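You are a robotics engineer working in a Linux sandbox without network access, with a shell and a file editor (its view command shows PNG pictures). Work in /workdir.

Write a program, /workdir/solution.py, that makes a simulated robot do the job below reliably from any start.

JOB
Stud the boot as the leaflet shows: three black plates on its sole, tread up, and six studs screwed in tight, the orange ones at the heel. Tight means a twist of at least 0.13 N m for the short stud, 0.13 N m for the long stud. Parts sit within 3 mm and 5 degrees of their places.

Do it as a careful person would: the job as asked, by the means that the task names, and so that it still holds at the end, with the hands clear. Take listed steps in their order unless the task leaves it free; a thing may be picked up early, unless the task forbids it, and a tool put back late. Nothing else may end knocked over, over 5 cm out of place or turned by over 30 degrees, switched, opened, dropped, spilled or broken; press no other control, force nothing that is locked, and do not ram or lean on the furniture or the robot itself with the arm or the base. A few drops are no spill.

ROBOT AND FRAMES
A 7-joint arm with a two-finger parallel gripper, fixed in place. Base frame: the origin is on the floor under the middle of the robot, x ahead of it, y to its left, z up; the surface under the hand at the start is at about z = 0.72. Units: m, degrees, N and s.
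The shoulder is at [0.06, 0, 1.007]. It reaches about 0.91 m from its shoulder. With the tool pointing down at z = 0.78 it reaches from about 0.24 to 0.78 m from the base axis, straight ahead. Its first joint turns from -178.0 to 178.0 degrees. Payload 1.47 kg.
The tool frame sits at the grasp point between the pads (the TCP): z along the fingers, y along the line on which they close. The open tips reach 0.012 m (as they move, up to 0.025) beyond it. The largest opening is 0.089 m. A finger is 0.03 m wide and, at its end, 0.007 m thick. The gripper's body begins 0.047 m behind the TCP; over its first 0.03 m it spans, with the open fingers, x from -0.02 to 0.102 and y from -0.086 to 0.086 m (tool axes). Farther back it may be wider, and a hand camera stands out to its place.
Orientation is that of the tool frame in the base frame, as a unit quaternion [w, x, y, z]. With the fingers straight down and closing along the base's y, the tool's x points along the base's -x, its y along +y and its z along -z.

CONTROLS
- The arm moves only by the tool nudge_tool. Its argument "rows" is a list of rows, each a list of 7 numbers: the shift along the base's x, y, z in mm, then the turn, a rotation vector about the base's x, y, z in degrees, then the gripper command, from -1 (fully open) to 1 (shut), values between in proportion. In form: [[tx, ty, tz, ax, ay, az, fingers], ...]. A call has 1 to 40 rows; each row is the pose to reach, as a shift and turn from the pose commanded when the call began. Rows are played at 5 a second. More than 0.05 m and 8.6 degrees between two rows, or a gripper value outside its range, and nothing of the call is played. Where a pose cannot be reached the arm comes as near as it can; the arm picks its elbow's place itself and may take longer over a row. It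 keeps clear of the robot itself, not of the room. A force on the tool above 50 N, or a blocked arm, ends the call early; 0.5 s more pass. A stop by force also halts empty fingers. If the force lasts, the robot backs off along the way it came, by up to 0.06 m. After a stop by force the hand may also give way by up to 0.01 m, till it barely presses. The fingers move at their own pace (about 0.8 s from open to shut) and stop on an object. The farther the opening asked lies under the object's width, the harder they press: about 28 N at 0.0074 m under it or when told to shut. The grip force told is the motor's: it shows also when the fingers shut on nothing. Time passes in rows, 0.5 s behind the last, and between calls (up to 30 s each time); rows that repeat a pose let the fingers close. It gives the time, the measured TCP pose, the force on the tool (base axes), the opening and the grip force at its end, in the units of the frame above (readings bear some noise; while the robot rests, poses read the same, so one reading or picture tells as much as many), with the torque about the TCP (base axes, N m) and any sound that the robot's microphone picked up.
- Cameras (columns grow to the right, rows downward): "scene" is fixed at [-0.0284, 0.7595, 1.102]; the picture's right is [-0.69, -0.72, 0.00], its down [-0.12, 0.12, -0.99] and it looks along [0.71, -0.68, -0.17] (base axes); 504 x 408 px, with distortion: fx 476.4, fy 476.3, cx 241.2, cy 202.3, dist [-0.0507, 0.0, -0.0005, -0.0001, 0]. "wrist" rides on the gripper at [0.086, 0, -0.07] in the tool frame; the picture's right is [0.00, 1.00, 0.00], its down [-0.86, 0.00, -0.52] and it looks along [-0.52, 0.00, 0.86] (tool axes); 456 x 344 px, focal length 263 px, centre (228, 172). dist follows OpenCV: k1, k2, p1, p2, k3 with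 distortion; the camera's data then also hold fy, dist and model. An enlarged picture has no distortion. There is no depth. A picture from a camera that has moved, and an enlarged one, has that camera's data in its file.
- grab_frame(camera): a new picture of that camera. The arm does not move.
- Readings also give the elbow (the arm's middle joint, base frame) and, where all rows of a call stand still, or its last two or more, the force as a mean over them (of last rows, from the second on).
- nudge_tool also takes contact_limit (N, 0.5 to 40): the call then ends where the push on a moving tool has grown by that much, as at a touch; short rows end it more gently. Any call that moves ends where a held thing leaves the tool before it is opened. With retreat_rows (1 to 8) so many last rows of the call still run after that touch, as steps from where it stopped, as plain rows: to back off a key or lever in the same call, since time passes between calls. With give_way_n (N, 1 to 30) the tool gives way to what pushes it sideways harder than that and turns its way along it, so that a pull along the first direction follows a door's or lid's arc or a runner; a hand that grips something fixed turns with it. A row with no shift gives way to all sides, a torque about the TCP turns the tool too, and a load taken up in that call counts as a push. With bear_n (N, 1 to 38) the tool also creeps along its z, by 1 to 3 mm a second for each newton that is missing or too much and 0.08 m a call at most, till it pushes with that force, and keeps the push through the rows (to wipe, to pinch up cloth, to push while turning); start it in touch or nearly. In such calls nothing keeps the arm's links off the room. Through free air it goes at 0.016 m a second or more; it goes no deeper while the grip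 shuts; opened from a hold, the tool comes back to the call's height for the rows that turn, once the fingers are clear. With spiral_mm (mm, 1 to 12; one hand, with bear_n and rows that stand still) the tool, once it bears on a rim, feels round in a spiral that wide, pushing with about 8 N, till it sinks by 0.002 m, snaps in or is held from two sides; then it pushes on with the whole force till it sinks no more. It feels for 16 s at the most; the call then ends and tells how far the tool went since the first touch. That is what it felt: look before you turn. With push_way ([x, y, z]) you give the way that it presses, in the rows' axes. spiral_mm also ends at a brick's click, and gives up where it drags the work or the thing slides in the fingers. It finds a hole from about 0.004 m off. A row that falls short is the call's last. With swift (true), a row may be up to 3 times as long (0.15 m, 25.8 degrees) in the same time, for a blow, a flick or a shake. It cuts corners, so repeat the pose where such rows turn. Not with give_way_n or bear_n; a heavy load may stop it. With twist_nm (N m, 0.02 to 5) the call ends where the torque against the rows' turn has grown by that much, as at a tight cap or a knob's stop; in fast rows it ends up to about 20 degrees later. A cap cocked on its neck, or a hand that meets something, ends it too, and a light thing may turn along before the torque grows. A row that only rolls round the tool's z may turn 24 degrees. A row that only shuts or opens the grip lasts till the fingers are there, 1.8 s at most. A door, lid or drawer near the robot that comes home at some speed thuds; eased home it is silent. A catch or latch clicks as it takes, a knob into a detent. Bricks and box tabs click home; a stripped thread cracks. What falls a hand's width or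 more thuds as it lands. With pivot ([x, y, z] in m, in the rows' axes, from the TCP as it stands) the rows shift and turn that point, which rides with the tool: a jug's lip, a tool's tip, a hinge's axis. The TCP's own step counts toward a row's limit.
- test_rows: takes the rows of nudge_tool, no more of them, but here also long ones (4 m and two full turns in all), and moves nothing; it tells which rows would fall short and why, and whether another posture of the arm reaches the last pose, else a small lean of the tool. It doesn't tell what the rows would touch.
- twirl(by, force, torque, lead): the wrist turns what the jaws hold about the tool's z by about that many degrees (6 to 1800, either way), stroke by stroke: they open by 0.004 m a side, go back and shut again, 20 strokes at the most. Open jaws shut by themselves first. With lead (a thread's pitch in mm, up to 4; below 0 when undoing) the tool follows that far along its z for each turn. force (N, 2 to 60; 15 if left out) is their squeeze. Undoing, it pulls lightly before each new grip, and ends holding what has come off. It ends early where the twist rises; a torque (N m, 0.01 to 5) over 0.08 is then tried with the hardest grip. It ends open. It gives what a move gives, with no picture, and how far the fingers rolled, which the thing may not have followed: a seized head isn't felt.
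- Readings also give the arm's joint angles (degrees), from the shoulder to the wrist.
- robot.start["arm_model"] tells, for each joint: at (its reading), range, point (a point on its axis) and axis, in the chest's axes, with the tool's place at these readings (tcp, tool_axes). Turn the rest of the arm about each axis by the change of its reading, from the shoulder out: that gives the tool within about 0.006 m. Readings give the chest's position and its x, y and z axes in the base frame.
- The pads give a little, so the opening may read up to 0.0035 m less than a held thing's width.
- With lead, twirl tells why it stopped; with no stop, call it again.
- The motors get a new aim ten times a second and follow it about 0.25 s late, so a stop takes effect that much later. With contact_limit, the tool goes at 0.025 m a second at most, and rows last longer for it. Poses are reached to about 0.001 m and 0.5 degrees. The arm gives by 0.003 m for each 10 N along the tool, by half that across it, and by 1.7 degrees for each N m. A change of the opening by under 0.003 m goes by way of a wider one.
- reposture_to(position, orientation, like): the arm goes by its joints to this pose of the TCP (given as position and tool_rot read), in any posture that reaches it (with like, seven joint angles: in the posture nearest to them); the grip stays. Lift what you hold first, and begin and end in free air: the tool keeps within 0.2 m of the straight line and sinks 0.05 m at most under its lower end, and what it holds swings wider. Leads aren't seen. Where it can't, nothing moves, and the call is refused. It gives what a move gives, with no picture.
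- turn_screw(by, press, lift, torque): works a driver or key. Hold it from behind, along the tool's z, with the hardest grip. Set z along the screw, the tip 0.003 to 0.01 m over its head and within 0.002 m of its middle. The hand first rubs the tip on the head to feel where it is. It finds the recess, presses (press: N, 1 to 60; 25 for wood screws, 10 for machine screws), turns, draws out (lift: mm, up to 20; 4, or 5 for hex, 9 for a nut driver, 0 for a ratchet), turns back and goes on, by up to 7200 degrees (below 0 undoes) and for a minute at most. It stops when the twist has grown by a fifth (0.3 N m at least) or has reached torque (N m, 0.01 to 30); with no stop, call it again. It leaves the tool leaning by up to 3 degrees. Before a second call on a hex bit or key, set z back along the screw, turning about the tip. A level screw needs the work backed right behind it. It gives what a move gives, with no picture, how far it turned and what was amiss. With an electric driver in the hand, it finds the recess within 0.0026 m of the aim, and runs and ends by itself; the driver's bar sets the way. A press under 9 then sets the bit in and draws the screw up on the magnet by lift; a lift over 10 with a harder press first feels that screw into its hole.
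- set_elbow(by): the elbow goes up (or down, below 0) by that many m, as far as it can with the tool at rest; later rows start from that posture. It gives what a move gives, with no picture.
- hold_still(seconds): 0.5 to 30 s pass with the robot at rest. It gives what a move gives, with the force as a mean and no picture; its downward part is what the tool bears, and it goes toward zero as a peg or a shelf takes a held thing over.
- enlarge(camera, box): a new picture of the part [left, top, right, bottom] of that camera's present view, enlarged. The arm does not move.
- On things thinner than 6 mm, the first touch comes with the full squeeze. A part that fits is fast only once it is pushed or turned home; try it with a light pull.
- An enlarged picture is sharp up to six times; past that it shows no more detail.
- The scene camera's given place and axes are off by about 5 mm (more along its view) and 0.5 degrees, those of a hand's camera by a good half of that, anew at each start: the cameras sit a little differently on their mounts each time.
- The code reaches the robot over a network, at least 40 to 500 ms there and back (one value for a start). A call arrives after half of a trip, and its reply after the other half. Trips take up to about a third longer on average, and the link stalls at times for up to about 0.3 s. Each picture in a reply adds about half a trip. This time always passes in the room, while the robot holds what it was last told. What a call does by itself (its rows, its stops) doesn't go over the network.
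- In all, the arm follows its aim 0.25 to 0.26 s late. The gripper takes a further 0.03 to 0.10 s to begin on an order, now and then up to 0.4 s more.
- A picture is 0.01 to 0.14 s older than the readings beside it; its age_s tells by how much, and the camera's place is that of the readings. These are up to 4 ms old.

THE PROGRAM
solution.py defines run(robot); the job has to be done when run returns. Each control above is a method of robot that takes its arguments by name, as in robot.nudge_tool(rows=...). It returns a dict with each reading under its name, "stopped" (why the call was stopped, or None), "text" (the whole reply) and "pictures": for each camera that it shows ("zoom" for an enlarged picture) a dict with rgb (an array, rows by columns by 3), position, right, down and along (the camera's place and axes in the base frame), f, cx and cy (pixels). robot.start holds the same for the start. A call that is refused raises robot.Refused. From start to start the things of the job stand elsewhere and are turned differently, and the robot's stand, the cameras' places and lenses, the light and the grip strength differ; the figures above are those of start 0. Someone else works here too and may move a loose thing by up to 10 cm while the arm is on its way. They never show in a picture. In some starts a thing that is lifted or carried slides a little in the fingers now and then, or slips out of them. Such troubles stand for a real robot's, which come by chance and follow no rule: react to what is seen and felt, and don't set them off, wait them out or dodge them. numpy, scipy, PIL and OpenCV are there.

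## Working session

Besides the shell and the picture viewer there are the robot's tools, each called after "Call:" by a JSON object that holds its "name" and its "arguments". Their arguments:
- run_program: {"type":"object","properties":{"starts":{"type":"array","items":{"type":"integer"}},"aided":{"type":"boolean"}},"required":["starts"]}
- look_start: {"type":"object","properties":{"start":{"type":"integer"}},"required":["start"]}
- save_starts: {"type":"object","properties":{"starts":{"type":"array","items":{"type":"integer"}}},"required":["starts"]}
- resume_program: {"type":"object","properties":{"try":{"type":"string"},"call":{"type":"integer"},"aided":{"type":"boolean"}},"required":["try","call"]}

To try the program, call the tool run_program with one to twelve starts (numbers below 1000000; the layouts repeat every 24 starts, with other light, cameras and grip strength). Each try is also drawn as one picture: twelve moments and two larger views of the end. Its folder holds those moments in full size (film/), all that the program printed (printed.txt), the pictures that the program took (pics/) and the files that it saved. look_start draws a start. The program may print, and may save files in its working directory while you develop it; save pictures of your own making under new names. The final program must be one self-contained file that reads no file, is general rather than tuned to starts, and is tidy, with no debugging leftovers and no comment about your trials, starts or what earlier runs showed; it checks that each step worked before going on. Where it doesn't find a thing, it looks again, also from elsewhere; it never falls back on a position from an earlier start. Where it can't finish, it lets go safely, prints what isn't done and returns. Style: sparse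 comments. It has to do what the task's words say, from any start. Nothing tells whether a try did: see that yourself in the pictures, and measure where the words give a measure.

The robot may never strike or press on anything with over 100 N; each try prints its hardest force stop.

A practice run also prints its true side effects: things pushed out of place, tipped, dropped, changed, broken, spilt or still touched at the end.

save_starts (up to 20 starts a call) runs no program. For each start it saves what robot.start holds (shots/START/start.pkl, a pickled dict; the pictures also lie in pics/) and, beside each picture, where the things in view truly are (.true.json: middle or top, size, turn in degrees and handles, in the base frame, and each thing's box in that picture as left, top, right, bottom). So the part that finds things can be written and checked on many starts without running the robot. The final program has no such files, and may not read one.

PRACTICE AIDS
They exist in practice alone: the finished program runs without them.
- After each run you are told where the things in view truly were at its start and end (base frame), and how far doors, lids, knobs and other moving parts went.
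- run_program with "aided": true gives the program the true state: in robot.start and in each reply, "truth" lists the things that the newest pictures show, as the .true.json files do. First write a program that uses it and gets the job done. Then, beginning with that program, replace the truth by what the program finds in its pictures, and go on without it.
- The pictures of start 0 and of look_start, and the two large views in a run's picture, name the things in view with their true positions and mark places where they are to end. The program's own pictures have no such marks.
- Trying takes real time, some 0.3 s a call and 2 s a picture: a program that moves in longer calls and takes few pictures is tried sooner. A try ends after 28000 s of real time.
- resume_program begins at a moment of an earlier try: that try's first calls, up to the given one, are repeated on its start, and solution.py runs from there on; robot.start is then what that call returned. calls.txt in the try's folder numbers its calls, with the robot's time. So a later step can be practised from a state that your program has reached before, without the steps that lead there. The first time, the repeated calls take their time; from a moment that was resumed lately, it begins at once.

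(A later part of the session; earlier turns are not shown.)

```bash
cd /workdir && cat src/f_plan.py src/g_grips.py
```

```text
class Chain:
    """The arm's kinematics, for one posture or a stack of them."""

    def __init__(self, start):
        model, chest = start["arm_model"], Pose(np.array(start["chest position"]), np.transpose(start["chest axes"]))
        self.at, self.limits = np.array(model["at"]), np.array(model["range"])
        self.points, self.axes = chest @ model["point"], unit(model["axis"]) @ chest.R.T
        self.tool = chest @ Pose(np.array(model["tcp"]), np.transpose(model["tool_axes"]))
        self.cross = np.cross(np.eye(3), self.axes[:, None])

    def forward(self, q):
        """The tool's pose, and a point on each joint's axis with its direction."""
        a = np.radians(q - self.at)[..., None, None]
        turns = np.eye(3) + np.sin(a) * self.cross + (1 - np.cos(a)) * (self.cross @ self.cross)
        link, points, axes = Pose(np.zeros(3), np.eye(3)), [], []
        for Q, point, axis in zip(np.moveaxis(turns, -3, 0), self.points, self.axes):
            link = link @ Pose(point - Q @ point, Q)
            points.append(link @ point)
            axes.append(link.R @ axis)
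        return link @ self.tool, np.stack(points, -2), np.stack(axes, -2)

    def converge(self, q, goal, steps, moving=1.0):
        """Damped least squares toward the goal; returns the posture and whether it got there."""
        for _ in range(steps):
            tool, points, axes = self.forward(q)
            error = np.concatenate([goal.p - tool.p, 0.3 * np.radians(turn_of(goal.R @ tool.inv().R))], -1)
            JT = np.concatenate([np.cross(axes, tool.p[..., None, :] - points), 0.3 * axes], -1) * np.c_[moving]
            gram = np.swapaxes(JT, -1, -2) @ JT + 1e-4 * np.eye(6)
            dq = np.degrees(JT @ np.linalg.solve(gram, error[..., None]))[..., 0]
            q = q + dq / np.maximum(1, np.abs(dq).max(-1, keepdims=True) / 20)
        return q, np.abs(error).max(-1) < 0.0005

    def postures(self, goals):
        """For each goal the easiest posture with the elbow up, and its strain."""
        wrists = goals @ (-0.25 * Z)
        best, least = np.zeros((len(wrists), 7)), np.full(len(wrists), np.inf)
        for roll, bend in ((0, 80), (80, 60), (-80, 60), (0, -40)):
            q = np.tile([0.0, 10, 0, 90, roll, bend, 0], (len(wrists), 1))
            q[:, 0] = bearing(wrists - self.points[0])
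            q[:, 6] = bearing((self.forward(q)[0].inv().R @ goals.R)[..., 0])
            q, there = self.converge(q, goals, 20, [1, 1, 0, 1, 1, 1, 1])
            q = wrap(q)
            strain = np.where(there, self.strain(q), np.inf)
            best[strain < least] = q[strain < least]
            least = np.minimum(strain, least)
        return best, least

    def strain(self, q):
        """Grows near a straight elbow, a straight wrist or a joint's end; infinite where the arm shouldn't be."""
        spare = np.minimum(q - self.limits[:, 0], self.limits[:, 1] - q).min(-1)
        room = np.stack([q[..., 3] - 34, np.abs(q[..., 5]) - 14, 140 - q[..., 5], 152 - q[..., 3], spare - 4], -1)
        strain = np.square((1 - room / 18).clip(0)).sum(-1) + 0.3 * (q[..., 5] < 0) + np.abs(q[..., 4]) / 300
        return np.where(room.min(-1) > 0, strain, np.inf)


def separation(frames, boxes, obstacles):
    """For each frame, how far its boxes at least stay from the obstacles."""
    own = np.swapaxes(frames.R, 1, 2)
    fixed = np.broadcast_to(np.eye(3), own.shape)
    axes = np.concatenate([fixed, own, unit(np.cross(fixed[:, :, None], own[:, None]).reshape(-1, 9, 3))], 1)
    axes, local = axes.astype(np.float32), (axes @ frames.R).astype(np.float32)
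    middles, halves = (np.float32(v.T) for v in (obstacles.mean(1), np.diff(obstacles, axis=1)[:, 0] / 2))
    offset, reach = axes @ middles - axes @ np.float32(frames.p[..., None]), np.abs(axes) @ halves
    least = np.full(len(axes), np.inf)
    for low, high in np.float32(boxes):
        gaps = np.abs(offset - local @ (high + low)[:, None] / 2) - reach - np.abs(local) @ (high - low)[:, None] / 2
        least = np.minimum(least, gaps.max(1).min(1))
    return least


@dataclass(eq=False)
class Approach:
    """A way in to a pose: the posture to start from, and the poses from there to the goal."""

    posture: np.ndarray
    standoff: Pose
    above: Pose
    goal: Pose


class Planner:
    EXITS = ((0, 8, 0), (-6, 6, 0), (6, 6, 0), (0, 14, -14), (0, 18, 0), (-10, 18, -8), (10, 18, -8), (0, 32, -14))

    def __init__(self, chain, station):
        self.chain, self.station = chain, station

    def clearance(self, q, tools, boxes, obstacles):
        to_boot, points = self.station.boot.inv(), self.chain.forward(q)[1]
        forearm = points[:, 5, None] + np.linspace(0, 0.8, 6)[:, None] * (points[:, 3] - points[:, 5])[:, None]
        arm = box_distance(to_boot @ forearm, obstacles).min((1, 2)) - 0.06
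        return np.minimum(arm, separation(to_boot @ tools, boxes, obstacles))

    def ranked(self, tools, costs, boxes, obstacles, margin, now, most=150):
        """The reachable ones of these poses, best first, as (index, posture, cost)."""
        order = np.argsort(costs)[:np.isfinite(costs).sum()]
        if len(order):
            order = order[separation(self.station.boot.inv() @ tools[order], boxes, obstacles) > margin][:most]
        if not len(order):
            return []
        q, strain = self.chain.postures(tools[order])
        far = np.abs(q - now).max(1)
        total = costs[order] + 2 * strain + far / 400 + np.clip(far / 20 - 0.5, 0, 1)
        total[self.clearance(q, tools[order], boxes, obstacles) <= margin] = np.inf
        return [(order[k], q[k], total[k]) for k in np.argsort(total) if np.isfinite(total[k])]

    def approach(self, goal, posture, boxes, obstacles, distance):
        """A clear, straight way down to the goal from free air, or None."""
        above, best = goal.shifted(0.012 * Z), (0.009, None)
        away = unit((goal.p - self.station.boot.p) * [1, 1, 0])
        for way in (Z, -goal.R[:, 2], Z + 0.5 * away, Z - 0.5 * heading(bearing(goal.p))):
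            path = above.shifted(np.linspace(0, distance - 0.012, 6)[:, None] * unit(way))
            q, postures = posture, []
            for k in range(6):
                q, there = self.chain.converge(q, path[k], 4)
                postures.append(q)
            if there and np.isfinite(self.chain.strain(np.array(postures))).all():
                room = self.clearance(np.array(postures), path, boxes, obstacles)
                if room.min() > 0.0005 and room[-1] > best[0] + 0.001:
                    best = room[-1], Approach(q, path[-1], above, goal)
                if best[0] > 0.015:
                    break
        return best[1]

    def route(self, start, end, boxes):
        """Postures to pass through so that the arm clears everything on its way, or None."""
        obstacles = self.station.obstacles()

        def room(q):
            return self.clearance(q, self.chain.forward(q)[0], boxes, obstacles)

        def clear(a, b):
            q = np.linspace(a, b, 3 + int(np.abs(b - a) @ [2, 2, 1, 1.5, 0.7, 0.7, 0.3] / 2))
            p = self.chain.forward(q)[0].p
            stray = np.linalg.norm(p - np.linspace(p[0], p[-1], len(p)), axis=1).max()
            gaps = room(q)
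            from_ends = np.minimum(*(np.linalg.norm(p - p[k], axis=1) * 0.15 + gaps[k] - 0.003 for k in (0, -1)))
            return (stray < 0.17 and p[:, 2].min() > p[[0, -1], 2].min() - 0.04
                    and (gaps > np.minimum(from_ends, 0.02)).all())

        def exits(q):
            near = q + np.array([[swing, -rise, 0, -fold, 0, 0, 0] for swing, rise, fold in self.EXITS])
            return [stop for stop, gap in zip(near, room(near)) if gap > 0.025 and clear(q, stop)]

        def length(legs):
            return np.linalg.norm(np.diff(self.chain.forward(np.array(legs))[0].p, axis=0), axis=1).sum() + 0.1 * len(legs)

        if clear(start, end):
            return [end]
        out, back = exits(start), exits(end)
        middles = [(start + end) / 2 - [0, rise, 0, 0, 0, 0, 0] for rise in (10, 20, 35, 50)]
        options = [[stop] for stop in out + back + middles] + [[a, b] for a in out for b in back]
        options += [[a, middle, b] for a in out[:3] for middle in middles[1:] for b in back[:3]]
        for legs in sorted(([start, *stops, end] for stops in options), key=length):
            if all(map(clear, legs, legs[1:])):
                return legs[1:]
        return None
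def pad_places(shape):
    """Where pads can press: closing directions, width, middle, half size of the contact patch, and a rating."""
    if isinstance(shape, Slab):
        return [([axis], 2 * half, shape.middle, (0.011, 0.003), rating)
                for axis, half, rating in ((Y, shape.half[1], 1.0), (X, shape.half[0], 0.7)) if half < 0.042]
    return [(heading([0, 60, 120]), 2 * HEX_FLAT, HEX_HEIGHT / 2 * Z, (0.004, 0.0036), 1.0),
            (heading([30, 90, 150]), 2.31 * HEX_FLAT, HEX_HEIGHT / 2 * Z, (0, 0.0036), 0.7),
            ([Z], shape.top + SHANK, shape.middle, (0, 0.001), 0.45)]


def grips_for(part):
    """Yields sets of grips from above: width, the part's poses in the tool frame, their hold, their direction."""
    up = part.pose.R[2]
    for closings, width, middle, patch, rating in pad_places(part.shape):
        axes, patches = [], []
        for closing in closings:
            upright = X if closing[2] else Z
            spread = np.array([a * patch[0] * np.cross(closing, upright) + b * patch[1] * upright
                               for a, b in itertools.product(np.linspace(-1, 1, 5), repeat=2)])
            for z in turn(np.outer(np.arange(0, 360, 5), closing)) @ -upright:
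                if z @ up < -0.55 and abs(closing @ up) < 0.45:
                    axes += [[np.cross(y, z), y, z] for y in (closing, -closing)]
                    patches += [spread, spread]
        if not axes:
            continue
        places = np.array([[x * MM, 0, tip_reach(width) - depth * MM]
                           for x in range(-14, 15, 2) for depth in np.arange(-3.5, 8)])
        direction, place = np.indices((len(axes), len(places))).reshape(2, -1)
        x, _, z = np.moveaxis(places[place, None] + (patches @ np.swapaxes(axes, 1, 2))[direction], -1, 0)
        hold = (np.minimum(0.015 - np.abs(x), tip_reach(width) - z) / 0.002).clip(0, 1).mean(1)
        hold = np.sqrt(hold) if isinstance(part.shape, Slab) else hold
        direction, place, hold = (v[hold > 0.35] for v in (direction, place, hold))
        R = np.array(axes)[direction]
        yield width, Pose(places[place] - R @ middle, R), rating * hold.clip(max=0.8), direction


def slant(grip):
    """The angle between the part's z and the way back up the fingers, positive toward the camera."""
    return np.degrees(np.arctan2(grip.R[..., 0, 2], -grip.R[..., 2, 2]))


def lowest(points, lean):
    """The height of the lowest of these tool-frame points when the hand leans so."""
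    a = np.radians(lean)[..., None]
    return (points[..., 0] * np.sin(a) - points[..., 2] * np.cos(a)).min(-1)


def finger_height(width, lean):
    return lowest(corners(hand_boxes(width)[0]), lean)


def ready_to_screw(grip, slack=0.0):
    """Whether a stud sits square in the middle of the fingertips, gripped across its flats."""
    proud = grip.p[..., 2] - tip_reach(2 * HEX_FLAT)
    return ((np.abs(grip.p[..., 0]) < 0.0003 + slack * MM) & (np.abs(slant(grip)) < 0.5 + 2 * slack)
            & (np.abs(proud - 0.003) < 0.0003 + 1.2 * slack * MM)
            & (np.abs(wrap(6 * bearing(grip.R[..., 1, :]))) < 6 + 60 * slack))


def into_hole(grip, width, steepest=74):
    """Standing a stud in a hole: the hand's lean, the height of the stud's origin over the rim, and a cost."""
    lean = np.clip(slant(grip), -35, steepest)
    left = np.radians(np.abs(slant(grip) - lean))
    height = np.maximum(HEX_FLAT * np.sin(left) + 0.0002,
                        lowest(grip.p[..., None, :], lean) - finger_height(width, lean) + 0.0008)
    depth = SHANK * np.cos(left) - height
    possible = (depth > 0.0018) & (np.abs(grip.R[..., 1, 2]) < 0.1)
    return lean, height, np.where(possible, (SHANK - depth) / 0.003 + np.abs(lean) / 150, np.inf)


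def onto_ground(shape, grip, width):
    """Laying a part down: the hand's lean, the TCP's height over the ground, and a cost."""
    rest = shape.lying * np.sign(slant(grip))
    lean = np.where(np.abs(grip.R[..., 1, 2]) > 0.9, 0.0, np.clip(slant(grip) - rest, -40, 55))
    left = np.abs(np.degrees(np.arccos(lowest(grip.R[..., None, :, 2], lean).clip(-1, 1))) - shape.lying)
    part = lowest(grip.p[..., None, :] + shape.hull[::3] @ grip.inv().R, lean)
    height = -np.minimum(part - 0.0003, finger_height(width, lean) - 0.001)
    return lean, height, (height + part) / 0.003 + left / 15 + np.abs(lean) / 60


def outlook(shape, grips, width):
    """The cost of what has to follow each grip."""
    if isinstance(shape, Slab):
        over_sole = finger_height(width, slant(grips)) - lowest(grips.p[:, None], slant(grips))
        return np.where(over_sole > 0.0009, np.abs(grips.p[:, 0]) / 0.03, np.inf)
    return np.min([np.where(ready_to_screw(grips), 0, np.inf), 5 + into_hole(grips, width)[2],
                   10 + onto_ground(shape, grips, width)[2]], 0)


@dataclass(eq=False)
class Grasp:
    """How to take a part: its pose in the tool frame, its width, the fingers' play and the way in."""

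    shape: Shape
    grip: Pose
    width: float
    play: float = 0.0
    way: Approach = None
    cost: float = 0.0

    def boxes(self):
        """The hand with the part in it."""
        points = self.grip @ self.shape.hull
        return np.concatenate([hand_boxes(self.width), [[points.min(0), points.max(0)]]])


def plan_grasp(planner, part, now):
    """The best way to take a part, or None."""
    options, sets = [], list(grips_for(part))
    for play, doubt, penalty in ((0.0045, 0.0015, 0), (0.002, 0, 2.5)):
        obstacles = planner.station.obstacles(but=part) + doubt * np.array([[-1, -1, 0], [1, 1, 0]])
        close = obstacles[box_distance(planner.station.boot.inv() @ part.middle, obstacles) < 0.07]
        for width, grips, hold, direction in sets:
            tools, boxes = part.pose @ grips.inv(), hand_boxes(width, min(play, (FULL_OPEN - width) / 2))
            costs = outlook(part.shape, grips, width) + penalty + 5 * (0.8 - hold) + 4 * (1 + tools.R[:, 2, 2])
            costs[separation(planner.station.boot.inv() @ tools, boxes[:2], close) < 0.0009] = np.inf
            order = np.argsort(costs)
            best = order[np.unique(direction[order], return_index=True)[1]]
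            options += [(cost, Grasp(part.shape, grips[best[k]], width, play, None, cost), q, boxes, obstacles)
                        for k, q, cost in planner.ranked(tools[best], costs[best], boxes, obstacles, 0.0008, now)]
    for _, grasp, q, boxes, obstacles in sorted(options, key=lambda option: option[0])[:40]:
        grasp.way = planner.approach(part.pose @ grasp.grip.inv(), q, boxes, obstacles, 0.05)
        if grasp.way and (isinstance(part.shape, Stud) or plan_seat(planner, grasp, q, part)):
            return grasp
    return None


def plan_release(planner, grasp, tools, costs, now, but=None, distance=0.04):
    """The best way in to one of these poses, with room to open the fingers there."""
    boxes, obstacles = hand_boxes(grasp.width, min(0.003, (FULL_OPEN - grasp.width) / 2)), planner.station.obstacles(but)
    for k, q, _ in planner.ranked(tools, costs, boxes, obstacles, 0.0002, now)[:12]:
        way = planner.approach(tools[k], q, boxes, obstacles, distance)
        if way:
            return way
    return None


def plan_seat(planner, grasp, now, but=None):
    tools = stacked([seat @ grasp.grip.inv() for seat in grasp.shape.twins(planner.station.seat(grasp.shape))])
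    return plan_release(planner, grasp, tools, np.zeros(len(tools.p)), now, but)


def plan_socket(planner, grasp, socket, now):
    R = hand(bearing(socket) + np.array([0, -30, 30, -60, 60]))
    tools = Pose(socket + SHANK * Z - R @ grasp.grip.p, R)
    return plan_release(planner, grasp, tools, np.arange(5.0), now, distance=0.03)


def free_room(station, spots):
    """How far each spot lies from the nearest loose part."""
    return np.min([np.linalg.norm(spots - part.middle, axis=-1) for part in station.parts] + [1 + 0 * spots[..., 0]], 0)


def plan_hole(planner, grasp, now):
    hole, yaw = np.indices((len(HOLES), 24)).reshape(2, -1)
    holes = planner.station.holes()[hole]
    costs = 10 * np.hypot(*holes.T[:2]) + np.where(free_room(planner.station, holes) > 0.027, 0, np.inf)
    for steepest in (74, 70, 66):
        lean, height, cost = into_hole(grasp.grip, grasp.width, steepest)
        if np.isfinite(cost):
            R = hand(15.0 * yaw, lean)
            axis = R @ grasp.grip.R[:, 2]
            origins = holes + axis * ((height / axis[:, 2] + SHANK) / 2)[:, None] * [1, 1, 0] + height * Z
            way = plan_release(planner, grasp, Pose(origins - R @ grasp.grip.p, R), costs, now)
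            if way:
                return way
    return None


def plan_ground(planner, grasp, here, now):
    """A way to lay a part down in the open, on the robot's side of the boot."""
    station = planner.station
    lean, height, _ = onto_ground(grasp.shape, grasp.grip, grasp.width)
    spots = station.boot @ np.array([[-0.21, y, 0] for y in np.arange(-0.32, 0.33, 0.08)])
    spot, yaw = np.indices((len(spots), 24)).reshape(2, -1)
    R, spots = hand(15.0 * yaw, lean), spots[spot]
    tools = Pose(spots - (R @ (grasp.grip @ grasp.shape.middle)) * [1, 1, 0] + height * Z, R)
    inward = -(R @ grasp.grip.R[:, 2] * unit(spots * [1, 1, 0])).sum(1)
    costs = 5 * np.linalg.norm(spots - here, axis=1) + inward + np.where(free_room(station, spots) > 0.075, 0, np.inf)
    return plan_release(planner, grasp, tools, costs, now)
```

```bash
cd /workdir && cat src/h_arm.py src/i_job.py src/z_dev.py dev/build.py dev/lib.py
```

```text
class Arm:
    """The robot's controls. Rows are relative to the commanded pose, so that pose is kept as `aim`."""

    def __init__(self, robot):
        self.robot, self.mount, self.opening = robot, np.zeros(6), FULL_OPEN
        self.read(robot.start)
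        self.aim, self.picture = self.tool, robot.start["pictures"]["wrist"]
        self.wide = View(self.picture, self.tool, self.width, self.mount)
        self.eye = self.tool.inv() @ self.wide.told

    def read(self, reply):
        self.tool = Pose(np.array(reply["position"]), Rotation.from_quat(np.roll(reply["tool_rot"], -1)).as_matrix())
        self.q, self.width = np.array(reply["joint angles"]), reply["gripper_width"]
        self.stopped = reply["stopped"]
        self.reply = reply  # DEV
        if self.stopped: log("   stopped:", self.stopped, reply.get("ft_force"))  # DEV
        if "sound" in reply["text"]: log("   sound:", [l for l in reply["text"].splitlines() if "sound" in l])  # DEV
        return reply

    def move(self, goal, step=0.015, rest=2, **limits):
        """Goes straight to a pose; returns whether it got there unhindered."""
        row = np.r_[(goal.p - self.aim.p) / MM, turn_of(goal.R @ self.aim.R.T)]
        distance, degrees = self.aim.gap(goal)
        count = int(np.clip(np.ceil(max(distance / step, degrees / 6)), 1, 36))
        rows = [[*(row * min(k / count, 1)).tolist(), 1 - 2 * float(self.opening) / FULL_OPEN]
                for k in range(1, count + rest + 1)]
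        self.read(self.robot.nudge_tool(rows=rows, **limits))
        there = not self.stopped and self.tool.gap(goal)[0] < 0.005
        self.aim = goal if there else self.tool
        return there

    def shift(self, by, **options):
        return self.move(self.aim.shifted(by), **options)

    def settle(self, goal, **limits):
        """Goes to a pose and works off the error that friction in the joints leaves."""
        there = self.move(goal, **limits)
        for _ in range(5):
            distance, degrees = self.tool.gap(goal)
            if not there or (distance < 0.00035 and degrees < 0.4):
                break
            there = self.move(self.aim.turned(0.7 * turn_of(goal.R @ self.tool.R.T))
                              .shifted(0.7 * (goal.p - self.tool.p)), rest=1, **limits)
        log("   settle", _, ((self.tool.p - goal.p) / MM).round(1), round(self.tool.gap(goal)[1], 2))  # DEV
        return there

    def grip(self, opening):
        self.opening = min(opening, FULL_OPEN)
        self.move(self.aim)

    def reposture(self, pose, like):
        quaternion = np.roll(Rotation.from_matrix(pose.R).as_quat(), 1)
        self.read(self.robot.reposture_to(position=pose.p.tolist(), orientation=quaternion.tolist(), like=like.tolist()))
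        self.aim = self.tool if self.stopped else pose
        if np.abs(self.q - like).max() > 6: log("   posture off", like.round(), self.q)  # DEV
        if self.stopped:
            raise Failed(f"the arm was stopped on its way ({self.stopped})")

    def twirl(self, **options):
        """Returns how far the fingers rolled and whether the twist reached the torque."""
        reply = self.read(self.robot.twirl(**options))
        log("   twirl", options, {k: v for k, v in reply.items() if k in ("fingers rolled", "strokes", "position", "moment", "ft_force", "gripper_width", "time_s")})  # DEV
        self.aim, self.opening = self.tool, self.width
        return reply["fingers rolled"], "torque" in (self.stopped or "")

    def look(self, point=None, radius=0.0):
        """A picture of everything, or an enlarged one of what lies round a point."""
        if point is None:
            picture = self.read(self.robot.grab_frame(camera="wrist"))["pictures"]["wrist"]
        else:
            wide = self.wide
            wide.told = self.tool @ self.eye
            wide.correct(self.mount)
            size = wide.size * np.clip(2 * radius * wide.scale(point) / wide.size[1], 1 / 6, 1)
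            corner = np.clip(wide.pixel(point) - size / 2, 0, wide.size - size)
            box = np.r_[corner, corner + size].round().astype(int).tolist()
            picture = self.read(self.robot.enlarge(camera="wrist", box=box))["pictures"]["zoom"]
        view = View(picture, self.tool, self.width, self.mount)
        dump(view, picture, self)  # DEV
        return view

    def viewing(self, point, R, distance, slope=(0.0, -0.16)):
        """Tool poses with axes R from which the camera sees a point at this distance and slope off its axis."""
        return Pose(point - R @ (self.eye @ (distance * unit([*slope, 1]))), R)
TIGHT = 0.2
PITCH = 1.0
VANTAGES = np.array([[x, y, MAT] for x, y in (
    (-0.02, -0.28), (-0.16, -0.26), (-0.02, 0.26), (-0.2, 0.0), (0.14, -0.05), (-0.2, 0.28), (0.1, -0.33))])
# Views of the sockets: yaw, lean, distance, and the slope at which the camera sees them.
SOCKET_VIEWS = ((0, 25, 0.19, (0, -0.16)), (0, 31, 0.26, (0.3, -0.3)), (0, 31, 0.26, (-0.3, -0.3)),
                (0, 0, 0.18, (0, -0.16)), (95, 0, 0.2, (0, -0.25)), (45, 15, 0.2, (0, -0.25)),
                (-45, 15, 0.2, (0, -0.25)), (-95, 0, 0.2, (0, -0.25)))


class Job:
    def __init__(self, robot):
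        self.arm, self.chain, self.refused = Arm(robot), Chain(robot.start), robot.Refused
        self.station = self.planner = self.held = self.way = None
        self.fitted, self.lost_at = {}, {}

    # Getting about

    def travel(self, posture, pose=None):
        self.back_out()
        boxes = self.held.boxes() if self.held else hand_boxes(self.arm.width)
        stops = self.planner.route(self.arm.q, posture, boxes)
        if stops is None:
            raise Failed("there is no clear way")
        for stop in stops:
            self.arm.reposture(pose if pose and stop is posture else self.chain.forward(stop)[0], stop)
            self.check_hold()
        self.arm.move(self.arm.aim, rest=1)

    def back_out(self):
        """Leaves a work pose the way the hand came."""
        way, self.way = self.way, None
        if way:
            self.arm.shift(max(way.above.p[2] - self.arm.tool.p[2], 0.004) * Z, step=0.006, rest=0)
            self.arm.move(way.standoff)

    def go_in(self, way, short):
        """Comes to rest `short` above the goal."""
        self.way = way
        if self.arm.aim.gap(way.standoff)[0] > 0.002:
            self.arm.move(way.standoff, rest=0)
        arrived = (self.arm.move(way.above, rest=0, contact_limit=8)
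                   and self.arm.settle(way.goal.shifted(short * Z), contact_limit=5))
        self.check_hold()
        if not arrived:
            raise Failed("the hand met something on its way in")

    def stands_at(self, way):
        distance, degrees = self.arm.tool.gap(way.standoff)
        return distance < 0.025 and degrees < 12

    def view_from(self, tools, costs):
        """Goes to the best of these poses that can be reached; returns whether there is one."""
        boxes = self.held.boxes() if self.held else hand_boxes(self.arm.width)
        for k, posture, _ in self.planner.ranked(tools, costs, boxes, self.station.obstacles(), 0.015, self.arm.q):
            self.travel(posture, tools[k])
            return True
        return False

    def look_down_at(self, point, distance):
        yaw, lean = np.array(list(itertools.product((0, -25, 25), (31, 40, 50, 60))), float).T
        tools = self.arm.viewing(point, hand(bearing(point) / 2 + yaw, lean), distance)
        return self.view_from(tools, np.abs(yaw) / 20 + lean / 8)

    # Finding things

    def set_station(self, boot):
        self.station = Station(boot)
        self.planner = Planner(self.chain, self.station)

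    def find_station(self):
        for x, y, z in ((0.4, 0.08, 1.2), (0.36, -0.1, 1.24), (0.36, 0.26, 1.24), (0.28, 0.08, 1.28)):
            pose = Pose(np.array([[x, y, z]]), hand(np.zeros(1), 40))
            self.arm.reposture(pose[0], self.chain.postures(pose)[0][0])
            self.arm.move(self.arm.aim, rest=1)
            board, whole = find_board(self.arm.look())
            if whole:
                break
        else:
            raise Failed("the board was not found")
        self.set_station(board if board.R[0, 0] > 0 else board.turned(180 * Z))
        middle = board.p + RING * Z
        boot = self.look_down_at(middle, 0.28) and find_boot(self.arm.look(middle, 0.11), self.station.boot)
        if not boot:
            raise Failed("the boot's sockets were not found")
        self.set_station(boot)
        middle, views = (boot @ SOCKETS).mean(0), []
        for yaw, lean, distance, slope in SOCKET_VIEWS:
            if self.view_from(self.arm.viewing(middle, hand([yaw], lean), distance, slope), np.zeros(1)):
                views.append(self.arm.look(middle, 0.115 if abs(yaw) > 30 else 0.09))
        self.arm.mount, boot = calibrate(views, boot)
        log("mount", (self.arm.mount * [1e3, 1e3, 1e3, 1, 1, 1]).round(2), "boot", boot.p.round(4), bearing(boot.R[:, 0]).round(2), len(views))  # DEV
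        self.set_station(boot)

    def measure_block(self):
        block = self.station.block
        if self.look_down_at(block.p, 0.22):
            view = self.arm.look(block.p, 0.1)
            pose = refine(view, BLOCK, block, np.eye(3), [2, 2, 0.1, 0.1, 0.1, 1])
            log("block", ((pose.p - block.p) / MM).round(1), agreement(view, BLOCK, pose))  # DEV
            if agreement(view, BLOCK, pose)[1] > 0.6:
                self.station.block = pose

    def loose(self, shape):
        return [part for part in self.station.parts if part.shape is shape and part not in self.fitted.values()]

    def inspect(self, shapes, near, within, earlier=None):
        """Looks closely at a place and notes the part that rests there."""
        radius = within + (0.02 if isinstance(shapes[0], Stud) else 0.05)
        seen = identify(self.arm.look(near, radius), self.station, shapes, near, within, earlier)
        log("  inspect", rel(self, near), seen and (seen.shape.name, round(seen.tilt), rel(self, seen.middle), round(bearing(seen.pose.R[:, 0]))))  # DEV
        if earlier:
            self.station.parts.remove(earlier)
        if seen and not any(part.shape is seen.shape and np.linalg.norm(part.middle - seen.middle) < 0.012
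                            for part in self.station.parts):
            self.station.parts.append(seen)
            return seen
        return None

    def search(self, shape):
        """Looks from one place after another until a loose part of this shape is known."""
        studs = isinstance(shape, Stud)
        shapes, total, spots, size = ((LONG, SHORT), 6, stud_spots, 0.018) if studs else (PLATES, 3, plate_spots, 0.025)
        places = self.station.boot @ VANTAGES
        likely = self.lost_at.pop(shape, places[0 if studs else 2])
        self.back_out()
        self.arm.grip(FULL_OPEN)

        def known():
            return [part for part in self.station.parts if part.shape in shapes]

        for visit, place in enumerate(sorted(places, key=lambda p: np.linalg.norm(p - likely))):
            if self.look_down_at(place, 0.38):
                for spot in spots(self.arm.look(), self.station)[:12]:
                    if len(known()) < total and all(np.linalg.norm(spot - p.middle) > size for p in known()):
                        self.inspect(shapes, spot, size)
            if self.loose(shape) and (visit or len(known()) >= total):
                return
        if self.look_down_at(self.station.boot @ (SOLE * Z), 0.25):
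            for x, y in itertools.product((-0.025, 0.025), np.arange(-0.125, 0.13, 0.05)):
                if not self.loose(shape):
                    self.inspect([shape], self.station.boot @ np.array([x, y, PLATE_TOP + 0.005]), 0.028)
        if not self.loose(shape):
            self.station.parts = list(self.fitted.values())
            raise Failed(f"no {shape.name} was found")

    # Taking and carrying

    def check_hold(self):
        if self.held and self.arm.width < self.held.width - 0.006:
            shape, self.held = self.held.shape, None
            self.lost_at[shape] = self.arm.tool.p
            raise Failed(f"the {shape.name} slipped out")

    def take(self, shape):
        """Picks up a part of this shape."""
        part, fresh = None, False
        for _ in range(6):
            if not self.loose(shape):
                self.search(shape)
            plans = [(plan_grasp(self.planner, p, self.arm.q), p) for p in ([part] if part else self.loose(shape))]
            plans = [plan for plan in plans if plan[0]]
            if not plans:
                self.station.parts = [p for p in self.station.parts if p not in self.loose(shape)]
                raise Failed(f"no {shape.name} can be gripped")
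            grasp, part = min(plans, key=lambda plan: plan[0].cost)
            log(f" grasp {shape.name} t{part.tilt:.0f}", rel(self, part.middle), f"cost {grasp.cost:.1f} w{grasp.width / MM:.0f} play {grasp.play / MM} slant {slant(grasp.grip):.0f} lean {angle(grasp.way.goal.R[:, 2], -Z):.0f}", grasp.way.posture.round())  # DEV
            if fresh and self.stands_at(grasp.way):
                return self.close_on(part, grasp)
            self.back_out()
            self.arm.grip(grasp.width + 2 * grasp.play)
            self.travel(grasp.way.posture, grasp.way.standoff)
            self.lost_at[shape] = part.middle
            part, fresh = self.inspect([shape], part.middle, 0.012, part), True
        raise Failed(f"the {shape.name} could not be lined up")

    def close_on(self, part, grasp):
        arm = self.arm
        if abs(arm.opening - min(grasp.width + 2 * grasp.play, FULL_OPEN)) > MM:
            arm.grip(grasp.width + 2 * grasp.play)
        self.station.parts.remove(part)
        self.go_in(grasp.way, 0.002)
        arm.shift(-0.002 * Z, contact_limit=5)
        grasp.grip = grasp.grip.shifted((arm.tool.inv() @ part.pose.p - grasp.grip.p) * [1, 0, 1])
        log("   at grasp", ((arm.tool.p - grasp.way.goal.p) / MM).round(1))  # DEV
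        arm.grip(0)
        log("   width", arm.width)  # DEV
        if abs(arm.width - grasp.width) > 0.004:
            arm.grip(grasp.width + 2 * grasp.play)
            raise Failed(f"the fingers did not close on the {part.shape.name}")
        self.held = grasp
        self.back_out()
        self.feel_grip()

    def feel_grip(self):
        """Sees how the part now sits in the fingers."""
        self.check_hold()
        held, tool = self.held, self.arm.tool
        expected = tool @ held.grip
        view = self.arm.look(expected @ held.shape.middle, 0.022 if isinstance(held.shape, Stud) else 0.05)
        self.check_hold()
        pose = find_in_hand(view, held.shape, expected)
        log("  in hand", pose and (((tool.inv() @ pose).p - held.grip.p) / MM).round(1), pose and turn_of((tool.inv() @ pose).R @ held.grip.R.T).round(1), pose and np.round(agreement(view, held.shape, pose), 2), self.arm.width)  # DEV
        if pose is None:
            raise Failed(f"the {held.shape.name} is not seen in the hand")
        held.grip = tool.inv() @ pose

    def carry(self, choose):
        """Carries the part to the place that `choose` plans for its grip, and does what it says there."""
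        checked = False
        for _ in range(5):
            action, way = choose()
            log(" carry", action.__name__, rel(self, way.goal.p), round(angle(way.goal.R[:, 2], -Z)), way.posture.round())  # DEV
            if checked and self.stands_at(way):
                return action(way)
            self.travel(way.posture, way.standoff)
            self.feel_grip()
            checked = True
        raise Failed(f"the {self.held.shape.name} keeps sliding in the fingers")

    def let_go(self, play):
        """Opens and backs out; returns the part's shape and where it was left."""
        held, self.held = self.held, None
        middle = self.lost_at[held.shape] = self.arm.tool @ (held.grip @ held.shape.middle)
        self.arm.grip(held.width + 2 * play)
        self.back_out()
        return held.shape, middle

    def lower_into(self, way, depth):
        """Lowers the part until it touches, feeling round if it meets a rim; returns whether it went in."""
        self.go_in(way, depth + 0.0015)
        start = self.arm.aim
        for aside in (0 * X, *(0.0012 * heading([0, 90, 180, 270]))):
            if aside.any():
                self.arm.move(start)
                self.arm.move(start.shifted(aside))
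            self.arm.shift(-(depth + 0.0025) * Z, step=0.0015, rest=1, contact_limit=3)
            log("   lowered", ((self.arm.tool.p - way.goal.p) / MM).round(1), self.arm.reply["ft_force"])  # DEV
            self.check_hold()
            if self.arm.tool.p[2] < way.goal.p[2] + max(0.4 * depth, 0.001):
                return True
        return False

    # Putting down

    def interim(self):
        """A place from which the part can be taken with a better grip."""
        way = isinstance(self.held.shape, Stud) and plan_hole(self.planner, self.held, self.arm.q)
        if way:
            return self.stand_in_hole, way
        way = plan_ground(self.planner, self.held, self.arm.tool.p, self.arm.q)
        if way:
            return self.lay_down, way
        raise Failed(f"there is no place for the {self.held.shape.name}")

    def stand_in_hole(self, way):
        foot = ((way.goal @ self.held.grip) @ self.held.shape.hull)[:, 2].min()
        if not self.lower_into(way, self.station.holes()[0, 2] - foot):
            raise Failed("the stud does not enter the block")
        shape, middle = self.let_go(0.0035)
        self.inspect([shape], middle, 0.015)

    def lay_down(self, way):
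        self.go_in(way, 0.003)
        self.arm.shift(-0.004 * Z, step=0.0015, contact_limit=3)
        shape, middle = self.let_go(0.005)
        self.inspect([shape], middle, 0.02)

    # The steps

    def seated(self, plate):
        seat = self.station.seat(plate)
        view = self.arm.look(seat.p, 0.05)
        pose = refine(view, plate, seat, np.eye(3), [1.5, 1.5, 1.5, 2, 2, 2])
        distance, degrees = pose.gap(seat)
        log("  seated?", plate.name, ((pose.p - seat.p) / MM).round(1), turn_of(pose.R @ seat.R.T).round(1), np.round(agreement(view, plate, pose), 2))  # DEV
        return agreement(view, plate, pose)[1] > 0.55 and distance < 0.0025 and degrees < 4

    def fit_plate(self, plate):
        def seat(way):
            if not self.lower_into(way, plate.top):
                raise Failed(f"the {plate.name} does not go over its sockets")
            self.let_go(0.003)
            if not self.seated(plate):
                self.inspect([plate], self.station.seat(plate) @ plate.middle, 0.03)
                raise Failed(f"the {plate.name} does not lie flat on the sole")
            self.fitted[plate] = Sighting(plate, self.station.seat(plate))
            self.station.parts.append(self.fitted[plate])

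        def choose():
            way = plan_seat(self.planner, self.held, self.arm.q)
            return (seat, way) if way else self.interim()

        self.take(plate)
        self.carry(choose)

    def stud_height(self, shape, socket):
        """How far the stud in a socket stands proud of its plate, or None if none stands there."""
        view = self.arm.look(socket + 0.008 * Z, 0.025)
        fits = []
        for height, roll in itertools.product(np.arange(0, 8) * MM, range(0, 60, 10)):
            pose = Pose(socket + height * Z, turn(roll * Z))
            fits.append((agreement(view, shape, pose)[0], pose))
        fits = [refine(view, shape, pose, np.eye(3), [0.15, 0.15, 2, 0.5, 0.5, 8])
                for _, pose in sorted(fits, key=lambda fit: -fit[0])[:4]]
        pose = max(fits, key=lambda fit: agreement(view, shape, fit)[0])
        log("  stud", ((pose.p - socket) / MM).round(1), np.round(agreement(view, shape, pose), 2))  # DEV
        return pose.p[2] - socket[2] if agreement(view, shape, pose)[1] > 0.55 else None

    def fit_stud(self, index):
        shape = LONG if index < 2 else SHORT
        socket = self.station.boot @ (SOCKETS[index] + (PLATE_TOP - RING) * Z)

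        def screw(way):
            arm = self.arm
            self.go_in(way, 0.0025)
            arm.shift(-0.005 * Z, step=0.001, rest=1, contact_limit=3)
            log("   touch", ((arm.tool.p - way.goal.p) / MM).round(1), arm.reply["ft_force"])  # DEV
            self.check_hold()
            self.held, self.lost_at[shape] = None, socket
            for _ in range(4):
                rolled, tight = arm.twirl(by=900, lead=PITCH, torque=TIGHT)
                height = self.stud_height(shape, socket)
                if tight or height is None:
                    break
            self.back_out()
            height = self.stud_height(shape, socket)
            if not tight or height is None or height > 0.0015:
                raise Failed(f"the {shape.name} did not screw in")
            self.fitted[index] = Sighting(shape, Pose(socket, np.eye(3)))
            self.station.parts.append(self.fitted[index])

        def choose():
            way = ready_to_screw(self.held.grip, 1.0) and plan_socket(self.planner, self.held, socket, self.arm.q)
            return (screw, way) if way else self.interim()

        self.take(shape)
        self.carry(choose)

    def recover(self):
        """Gets the hand empty and into free air."""
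        self.back_out()
        if self.held:
            self.carry(self.interim)

    def do(self, step, done, attempts=10):
        for _ in range(attempts):
            try:
                self.recover()
                step()
            except (Failed, self.refused) as trouble:
                print("Trying again:", trouble)
            if done():
                return
        raise Failed("too many attempts")

    def work(self):
        self.do(self.find_station, lambda: self.arm.mount.any(), 3)
        for plate in PLATES:
            self.do(lambda: self.fit_plate(plate), lambda: plate in self.fitted)
        self.measure_block()
        for index in range(len(SOCKETS)):
            self.do(lambda: self.fit_stud(index), lambda: index in self.fitted)

    def finish(self):
        self.recover()
        self.look_down_at(self.station.boot @ (SOLE * Z), 0.3)


def run(robot):
    job = Job(robot)
    try:
        job.work()
        print("The boot is studded.")
    except (Failed, robot.Refused) as trouble:
        print("Not done:", trouble)
    job.finish()
import pickle as _pk, time as _tm
_T0 = _tm.time(); _N = [0]; _ARM = [None]
np.set_printoptions(precision=4, suppress=True, linewidth=200, legacy="1.25")
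def log(*a):
    print(f"[{_ARM[0].reply['time_s'] if _ARM[0] else 0:6.0f} #{_N[0]}]", *a, flush=True)
def rel(job, p): return ((job.station.boot.inv() @ p) / MM).round(1)
def dump(view, picture, arm):
    _ARM[0] = arm; _N[0] += 1
    pic = dict(picture); pic["rgb"] = cv2.imencode(".png", picture["rgb"])[1]
    _pk.dump(dict(pic=pic, p=arm.tool.p, R=arm.tool.R, w=arm.width, mount=arm.mount, truth=arm.reply.get("truth")), open(f"v{_N[0]:03d}.pkl", "wb"))
import glob,sys,re
final='final' in sys.argv
parts=[open(f).read().rstrip('\n') for f in sorted(glob.glob('/workdir/src/[a-y]_*.py'))]
s='\n\n\n'.join(parts)+'\n'
if final: s=''.join(l for l in s.splitlines(True) if not l.rstrip().endswith('# DEV'))
else:
    s+='\n\n'+open('/workdir/src/z_dev.py').read()
    for f in sys.argv[1:]: s+='\n\n'+open(f).read()
open('/workdir/solution.py','w').write(s); compile(s,'s','exec'); print(len(s.splitlines()),'lines')
import glob,pickle,time,sys,os
for f in sorted(glob.glob('/workdir/src/[a-y]_*.py')): exec(compile(open(f).read(),f,'exec'))
np.set_printoptions(precision=4, suppress=True, linewidth=200,legacy='1.25')
log=print
def load(f,mount=np.zeros(6),w=None):
    d=pickle.load(open(f,'rb'))
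    if d['pic']['rgb'].ndim<3: d['pic']['rgb']=cv2.imdecode(d['pic']['rgb'],1)
    if 'mount' in d and not np.any(mount): mount=d['mount']
    v=View(d['pic'],Pose(d['p'],d['R']),w or d['w'] or 0.089,mount); v.truth=d.get('truth'); return v
def show(ims,n=4,f='/workdir/pics/a.png'):
    ims=[np.clip(i,0,255).astype(np.uint8) for i in ims]; ims=[np.dstack([i]*3) if i.ndim==2 else i for i in ims]
    h=max(i.shape[0] for i in ims); w=max(i.shape[1] for i in ims)
    ims=[cv2.copyMakeBorder(i,0,h-i.shape[0],0,w-i.shape[1],0) for i in ims]
    while len(ims)%n: ims.append(ims[0]*0)
    cv2.imwrite(f,np.vstack([np.hstack(ims[i:i+n]) for i in range(0,len(ims),n)])[...,::-1])
def draw(v,shape,pose,col=(0,255,0),im=None,k=2):
    if im is None: im=cv2.resize(v.rgb.astype(np.uint8),None,fx=k,fy=k,interpolation=cv2.INTER_CUBIC)
    _,px,_,_=shape.outline(v,pose); sh=v.shows(px)
    for p,s in zip(px,sh): cv2.circle(im,tuple(np.round((p+0.5)*k-0.5).astype(int).tolist()),1,col if s else (255,0,0),-1)
    return im
def crop(v,im,P,r=0.02,k=2,size=300):
    c=(v.pixel(P)+0.5)*k; h=r*v.scale(P)*k
    M=np.array([[size/2/h,0,size/2-c[0]*size/2/h],[0,size/2/h,size/2-c[1]*size/2/h]])
    return cv2.warpAffine(im,M,(size,size))
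def label(im,t):
    for i,l in enumerate(t.split('\n')): cv2.putText(im,l,(3,14+14*i),0,0.45,(200,0,200),1)
    return im
```

```bash
cd /workdir && python3 dev/build.py && ls runs
```

```text
1471 lines
003_start0
004_start0
005_start0
006_start0
007_start0
008_start0
009_start13
009_start15
009_start18
009_start23
009_start6
009_start8
```

Call:
{"name": "run_program", "arguments": {"starts": [0,8,18], "aided": true}}

```text
start 0: the program crashed; ended at 5 s after 3 calls; force stops 0; side effects: none; picture: runs/010_start0/film.png
truly, at the start (base frame, m): toe plate middle [0.58, 0.21, 0.746], turned -2.0 degrees; heel plate middle [0.66, 0.216, 0.746], turned 3.0 degrees; ball plate middle [0.74, 0.208, 0.746], turned 0.0 degrees; short stud middle [0.512, -0.214, 0.742], turned 7.0 degrees; short stud middle [0.667, -0.24, 0.748], turned -73.0 degrees; short stud middle [0.672, -0.339, 0.739], turned 170.0 degrees; short stud middle [0.718, -0.338, 0.739], turned 10.0 degrees; long stud middle [0.522, -0.342, 0.745], turned -147.0 degrees; long stud middle [0.717, -0.195, 0.74], turned 178.0 degrees; boot on its last middle [0.655, -0.03, 0.818], turned -90.0 degrees
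truly, at the end (base frame, m): toe plate middle [0.58, 0.21, 0.746], turned -2.0 degrees; heel plate middle [0.66, 0.216, 0.746], turned 3.0 degrees; ball plate middle [0.74, 0.208, 0.746], turned 0.0 degrees; short stud middle [0.512, -0.214, 0.742], turned 7.0 degrees; short stud middle [0.667, -0.24, 0.748], turned -73.0 degrees; short stud middle [0.672, -0.339, 0.739], turned 170.0 degrees; short stud middle [0.718, -0.338, 0.739], turned 10.0 degrees; long stud middle [0.522, -0.342, 0.745], turned -147.0 degrees
Traceback (most recent call last):
  File "solution.py", line 1455, in run
    job.work()
    ~~~~~~~~^^
  File "solution.py", line 1440, in work
    self.do(self.find_station, lambda: self.arm.mount.any(), 3)
    ~~~~~~~^^^^^^^^^^^^^^^^^^^^^^^^^^^^^^^^^^^^^^^^^^^^^^^^^^^^
  File "solution.py", line 1432, in do
    step()
    ~~~~^^
  File "solution.py", line 1158, in find_station
    board, whole = find_board(self.arm.look())
                              ~~~~~~~~~~~~~^^
  File "solution.py", line 1065, in look
    picture = self.read(self.robot.grab_frame(camera="wrist"))["pictures"]["wrist"]
              ~~~~~~~~~^^^^^^^^^^^^^^^^^^^^^^^^^^^^^^^^^^^^^^^
  File "solution.py", line 1008, in read
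    self.tool = Pose(np.array(reply["position"]), Rotation.from_quat(np.roll(reply["tool_rot"], -1)).as_matrix())
                              ~~~~~^^^^^^^^^^^^
KeyError: 'position'

start 8: the program crashed; ended at 5 s after 3 calls; force stops 0; side effects: none; picture: runs/010_start8/film.png
truly, at the start (base frame, m): toe plate middle [0.53, 0.36, 0.746], turned -2.0 degrees; heel plate middle [0.61, 0.365, 0.746], turned 3.0 degrees; ball plate middle [0.69, 0.358, 0.746], turned 0.0 degrees; short stud middle [0.512, -0.071, 0.742], turned -45.0 degrees; short stud middle [0.608, -0.049, 0.742], turned -37.0 degrees; short stud middle [0.602, -0.229, 0.729], turned 44.0 degrees; short stud middle [0.655, -0.253, 0.729], turned 65.0 degrees; long stud middle [0.518, -0.206, 0.745], turned -1.0 degrees; long stud middle [0.735, -0.115, 0.745], turned -82.0 degrees; boot on its last middle [0.605, 0.12, 0.818], turned -90.0 degrees
truly, at the end (base frame, m): toe plate middle [0.53, 0.36, 0.746], turned -2.0 degrees; heel plate middle [0.61, 0.365, 0.746], turned 3.0 degrees; ball plate middle [0.69, 0.358, 0.746], turned 0.0 degrees; short stud middle [0.512, -0.071, 0.742], turned -45.0 degrees; short stud middle [0.608, -0.049, 0.742], turned -37.0 degrees; short stud middle [0.602, -0.229, 0.729], turned 44.0 degrees; short stud middle [0.655, -0.253, 0.729], turned 65.0 degrees; long stud middle [0.518, -0.206, 0.745], turned -1.0 degrees; long stud middle [0.735, -0.115, 0.745], turned -82.0 degrees; boot on its last middle [0.605, 0.12, 0.818], turned -90.0 degrees
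Traceback (most recent call last):
  File "solution.py", line 1455, in run
    job.work()
    ~~~~~~~~^^
  File "solution.py", line 1440, in work
    self.do(self.find_station, lambda: self.arm.mount.any(), 3)
    ~~~~~~~^^^^^^^^^^^^^^^^^^^^^^^^^^^^^^^^^^^^^^^^^^^^^^^^^^^^
  File "solution.py", line 1432, in do
    step()
    ~~~~^^
  File "solution.py", line 1158, in find_station
    board, whole = find_board(self.arm.look())
                              ~~~~~~~~~~~~~^^
  File "solution.py", line 1065, in look
    picture = self.read(self.robot.grab_frame(camera="wrist"))["pictures"]["wrist"]
              ~~~~~~~~~^^^^^^^^^^^^^^^^^^^^^^^^^^^^^^^^^^^^^^^
  File "solution.py", line 1008, in read
    self.tool = Pose(np.array(reply["position"]), Rotation.from_quat(np.roll(reply["tool_rot"], -1)).as_matrix())
                              ~~~~~^^^^^^^^^^^^
KeyError: 'position'

start 18: the program crashed; ended at 5 s after 3 calls; force stops 0; side effects: none; picture: runs/010_start18/film.png
truly, at the start (base frame, m): toe plate middle [0.53, 0.46, 0.746], turned -2.0 degrees; heel plate middle [0.61, 0.465, 0.746], turned 3.0 degrees; ball plate middle [0.69, 0.458, 0.746], turned 0.0 degrees; short stud middle [0.506, 0.002, 0.742], turned 72.0 degrees; short stud middle [0.616, 0.047, 0.739], turned 99.0 degrees; short stud middle [0.604, -0.146, 0.731], turned -78.0 degrees; short stud middle [0.731, -0.104, 0.742], turned -74.0 degrees; long stud middle [0.551, -0.161, 0.734], turned 168.0 degrees; long stud middle [0.682, 0.039, 0.745], turned 156.0 degrees; boot on its last middle [0.605, 0.22, 0.818], turned -90.0 degrees; boot stud work board middle [0.605, 0.22, 0.731], turned -90.0 degrees
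truly, at the end (base frame, m): toe plate middle [0.53, 0.46, 0.746], turned -2.0 degrees; heel plate middle [0.61, 0.465, 0.746], turned 3.0 degrees; ball plate middle [0.69, 0.458, 0.746], turned 0.0 degrees; short stud middle [0.506, 0.002, 0.742], turned 72.0 degrees; short stud middle [0.616, 0.047, 0.739], turned 99.0 degrees; short stud middle [0.604, -0.146, 0.731], turned -78.0 degrees; short stud middle [0.731, -0.104, 0.742], turned -74.0 degrees; long stud middle [0.551, -0.161, 0.734], turned 168.0 degrees; long stud middle [0.682, 0.039, 0.745], turned 156.0 degrees
Traceback (most recent call last):
  File "solution.py", line 1455, in run
    job.work()
    ~~~~~~~~^^
  File "solution.py", line 1440, in work
    self.do(self.find_station, lambda: self.arm.mount.any(), 3)
    ~~~~~~~^^^^^^^^^^^^^^^^^^^^^^^^^^^^^^^^^^^^^^^^^^^^^^^^^^^^
  File "solution.py", line 1432, in do
    step()
    ~~~~^^
  File "solution.py", line 1158, in find_station
    board, whole = find_board(self.arm.look())
                              ~~~~~~~~~~~~~^^
  File "solution.py", line 1065, in look
    picture = self.read(self.robot.grab_frame(camera="wrist"))["pictures"]["wrist"]
              ~~~~~~~~~^^^^^^^^^^^^^^^^^^^^^^^^^^^^^^^^^^^^^^^
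  File "solution.py", line 1008, in read
    self.tool = Pose(np.array(reply["position"]), Rotation.from_quat(np.roll(reply["tool_rot"], -1)).as_matrix())
                              ~~~~~^^^^^^^^^^^^
KeyError: 'position'
```

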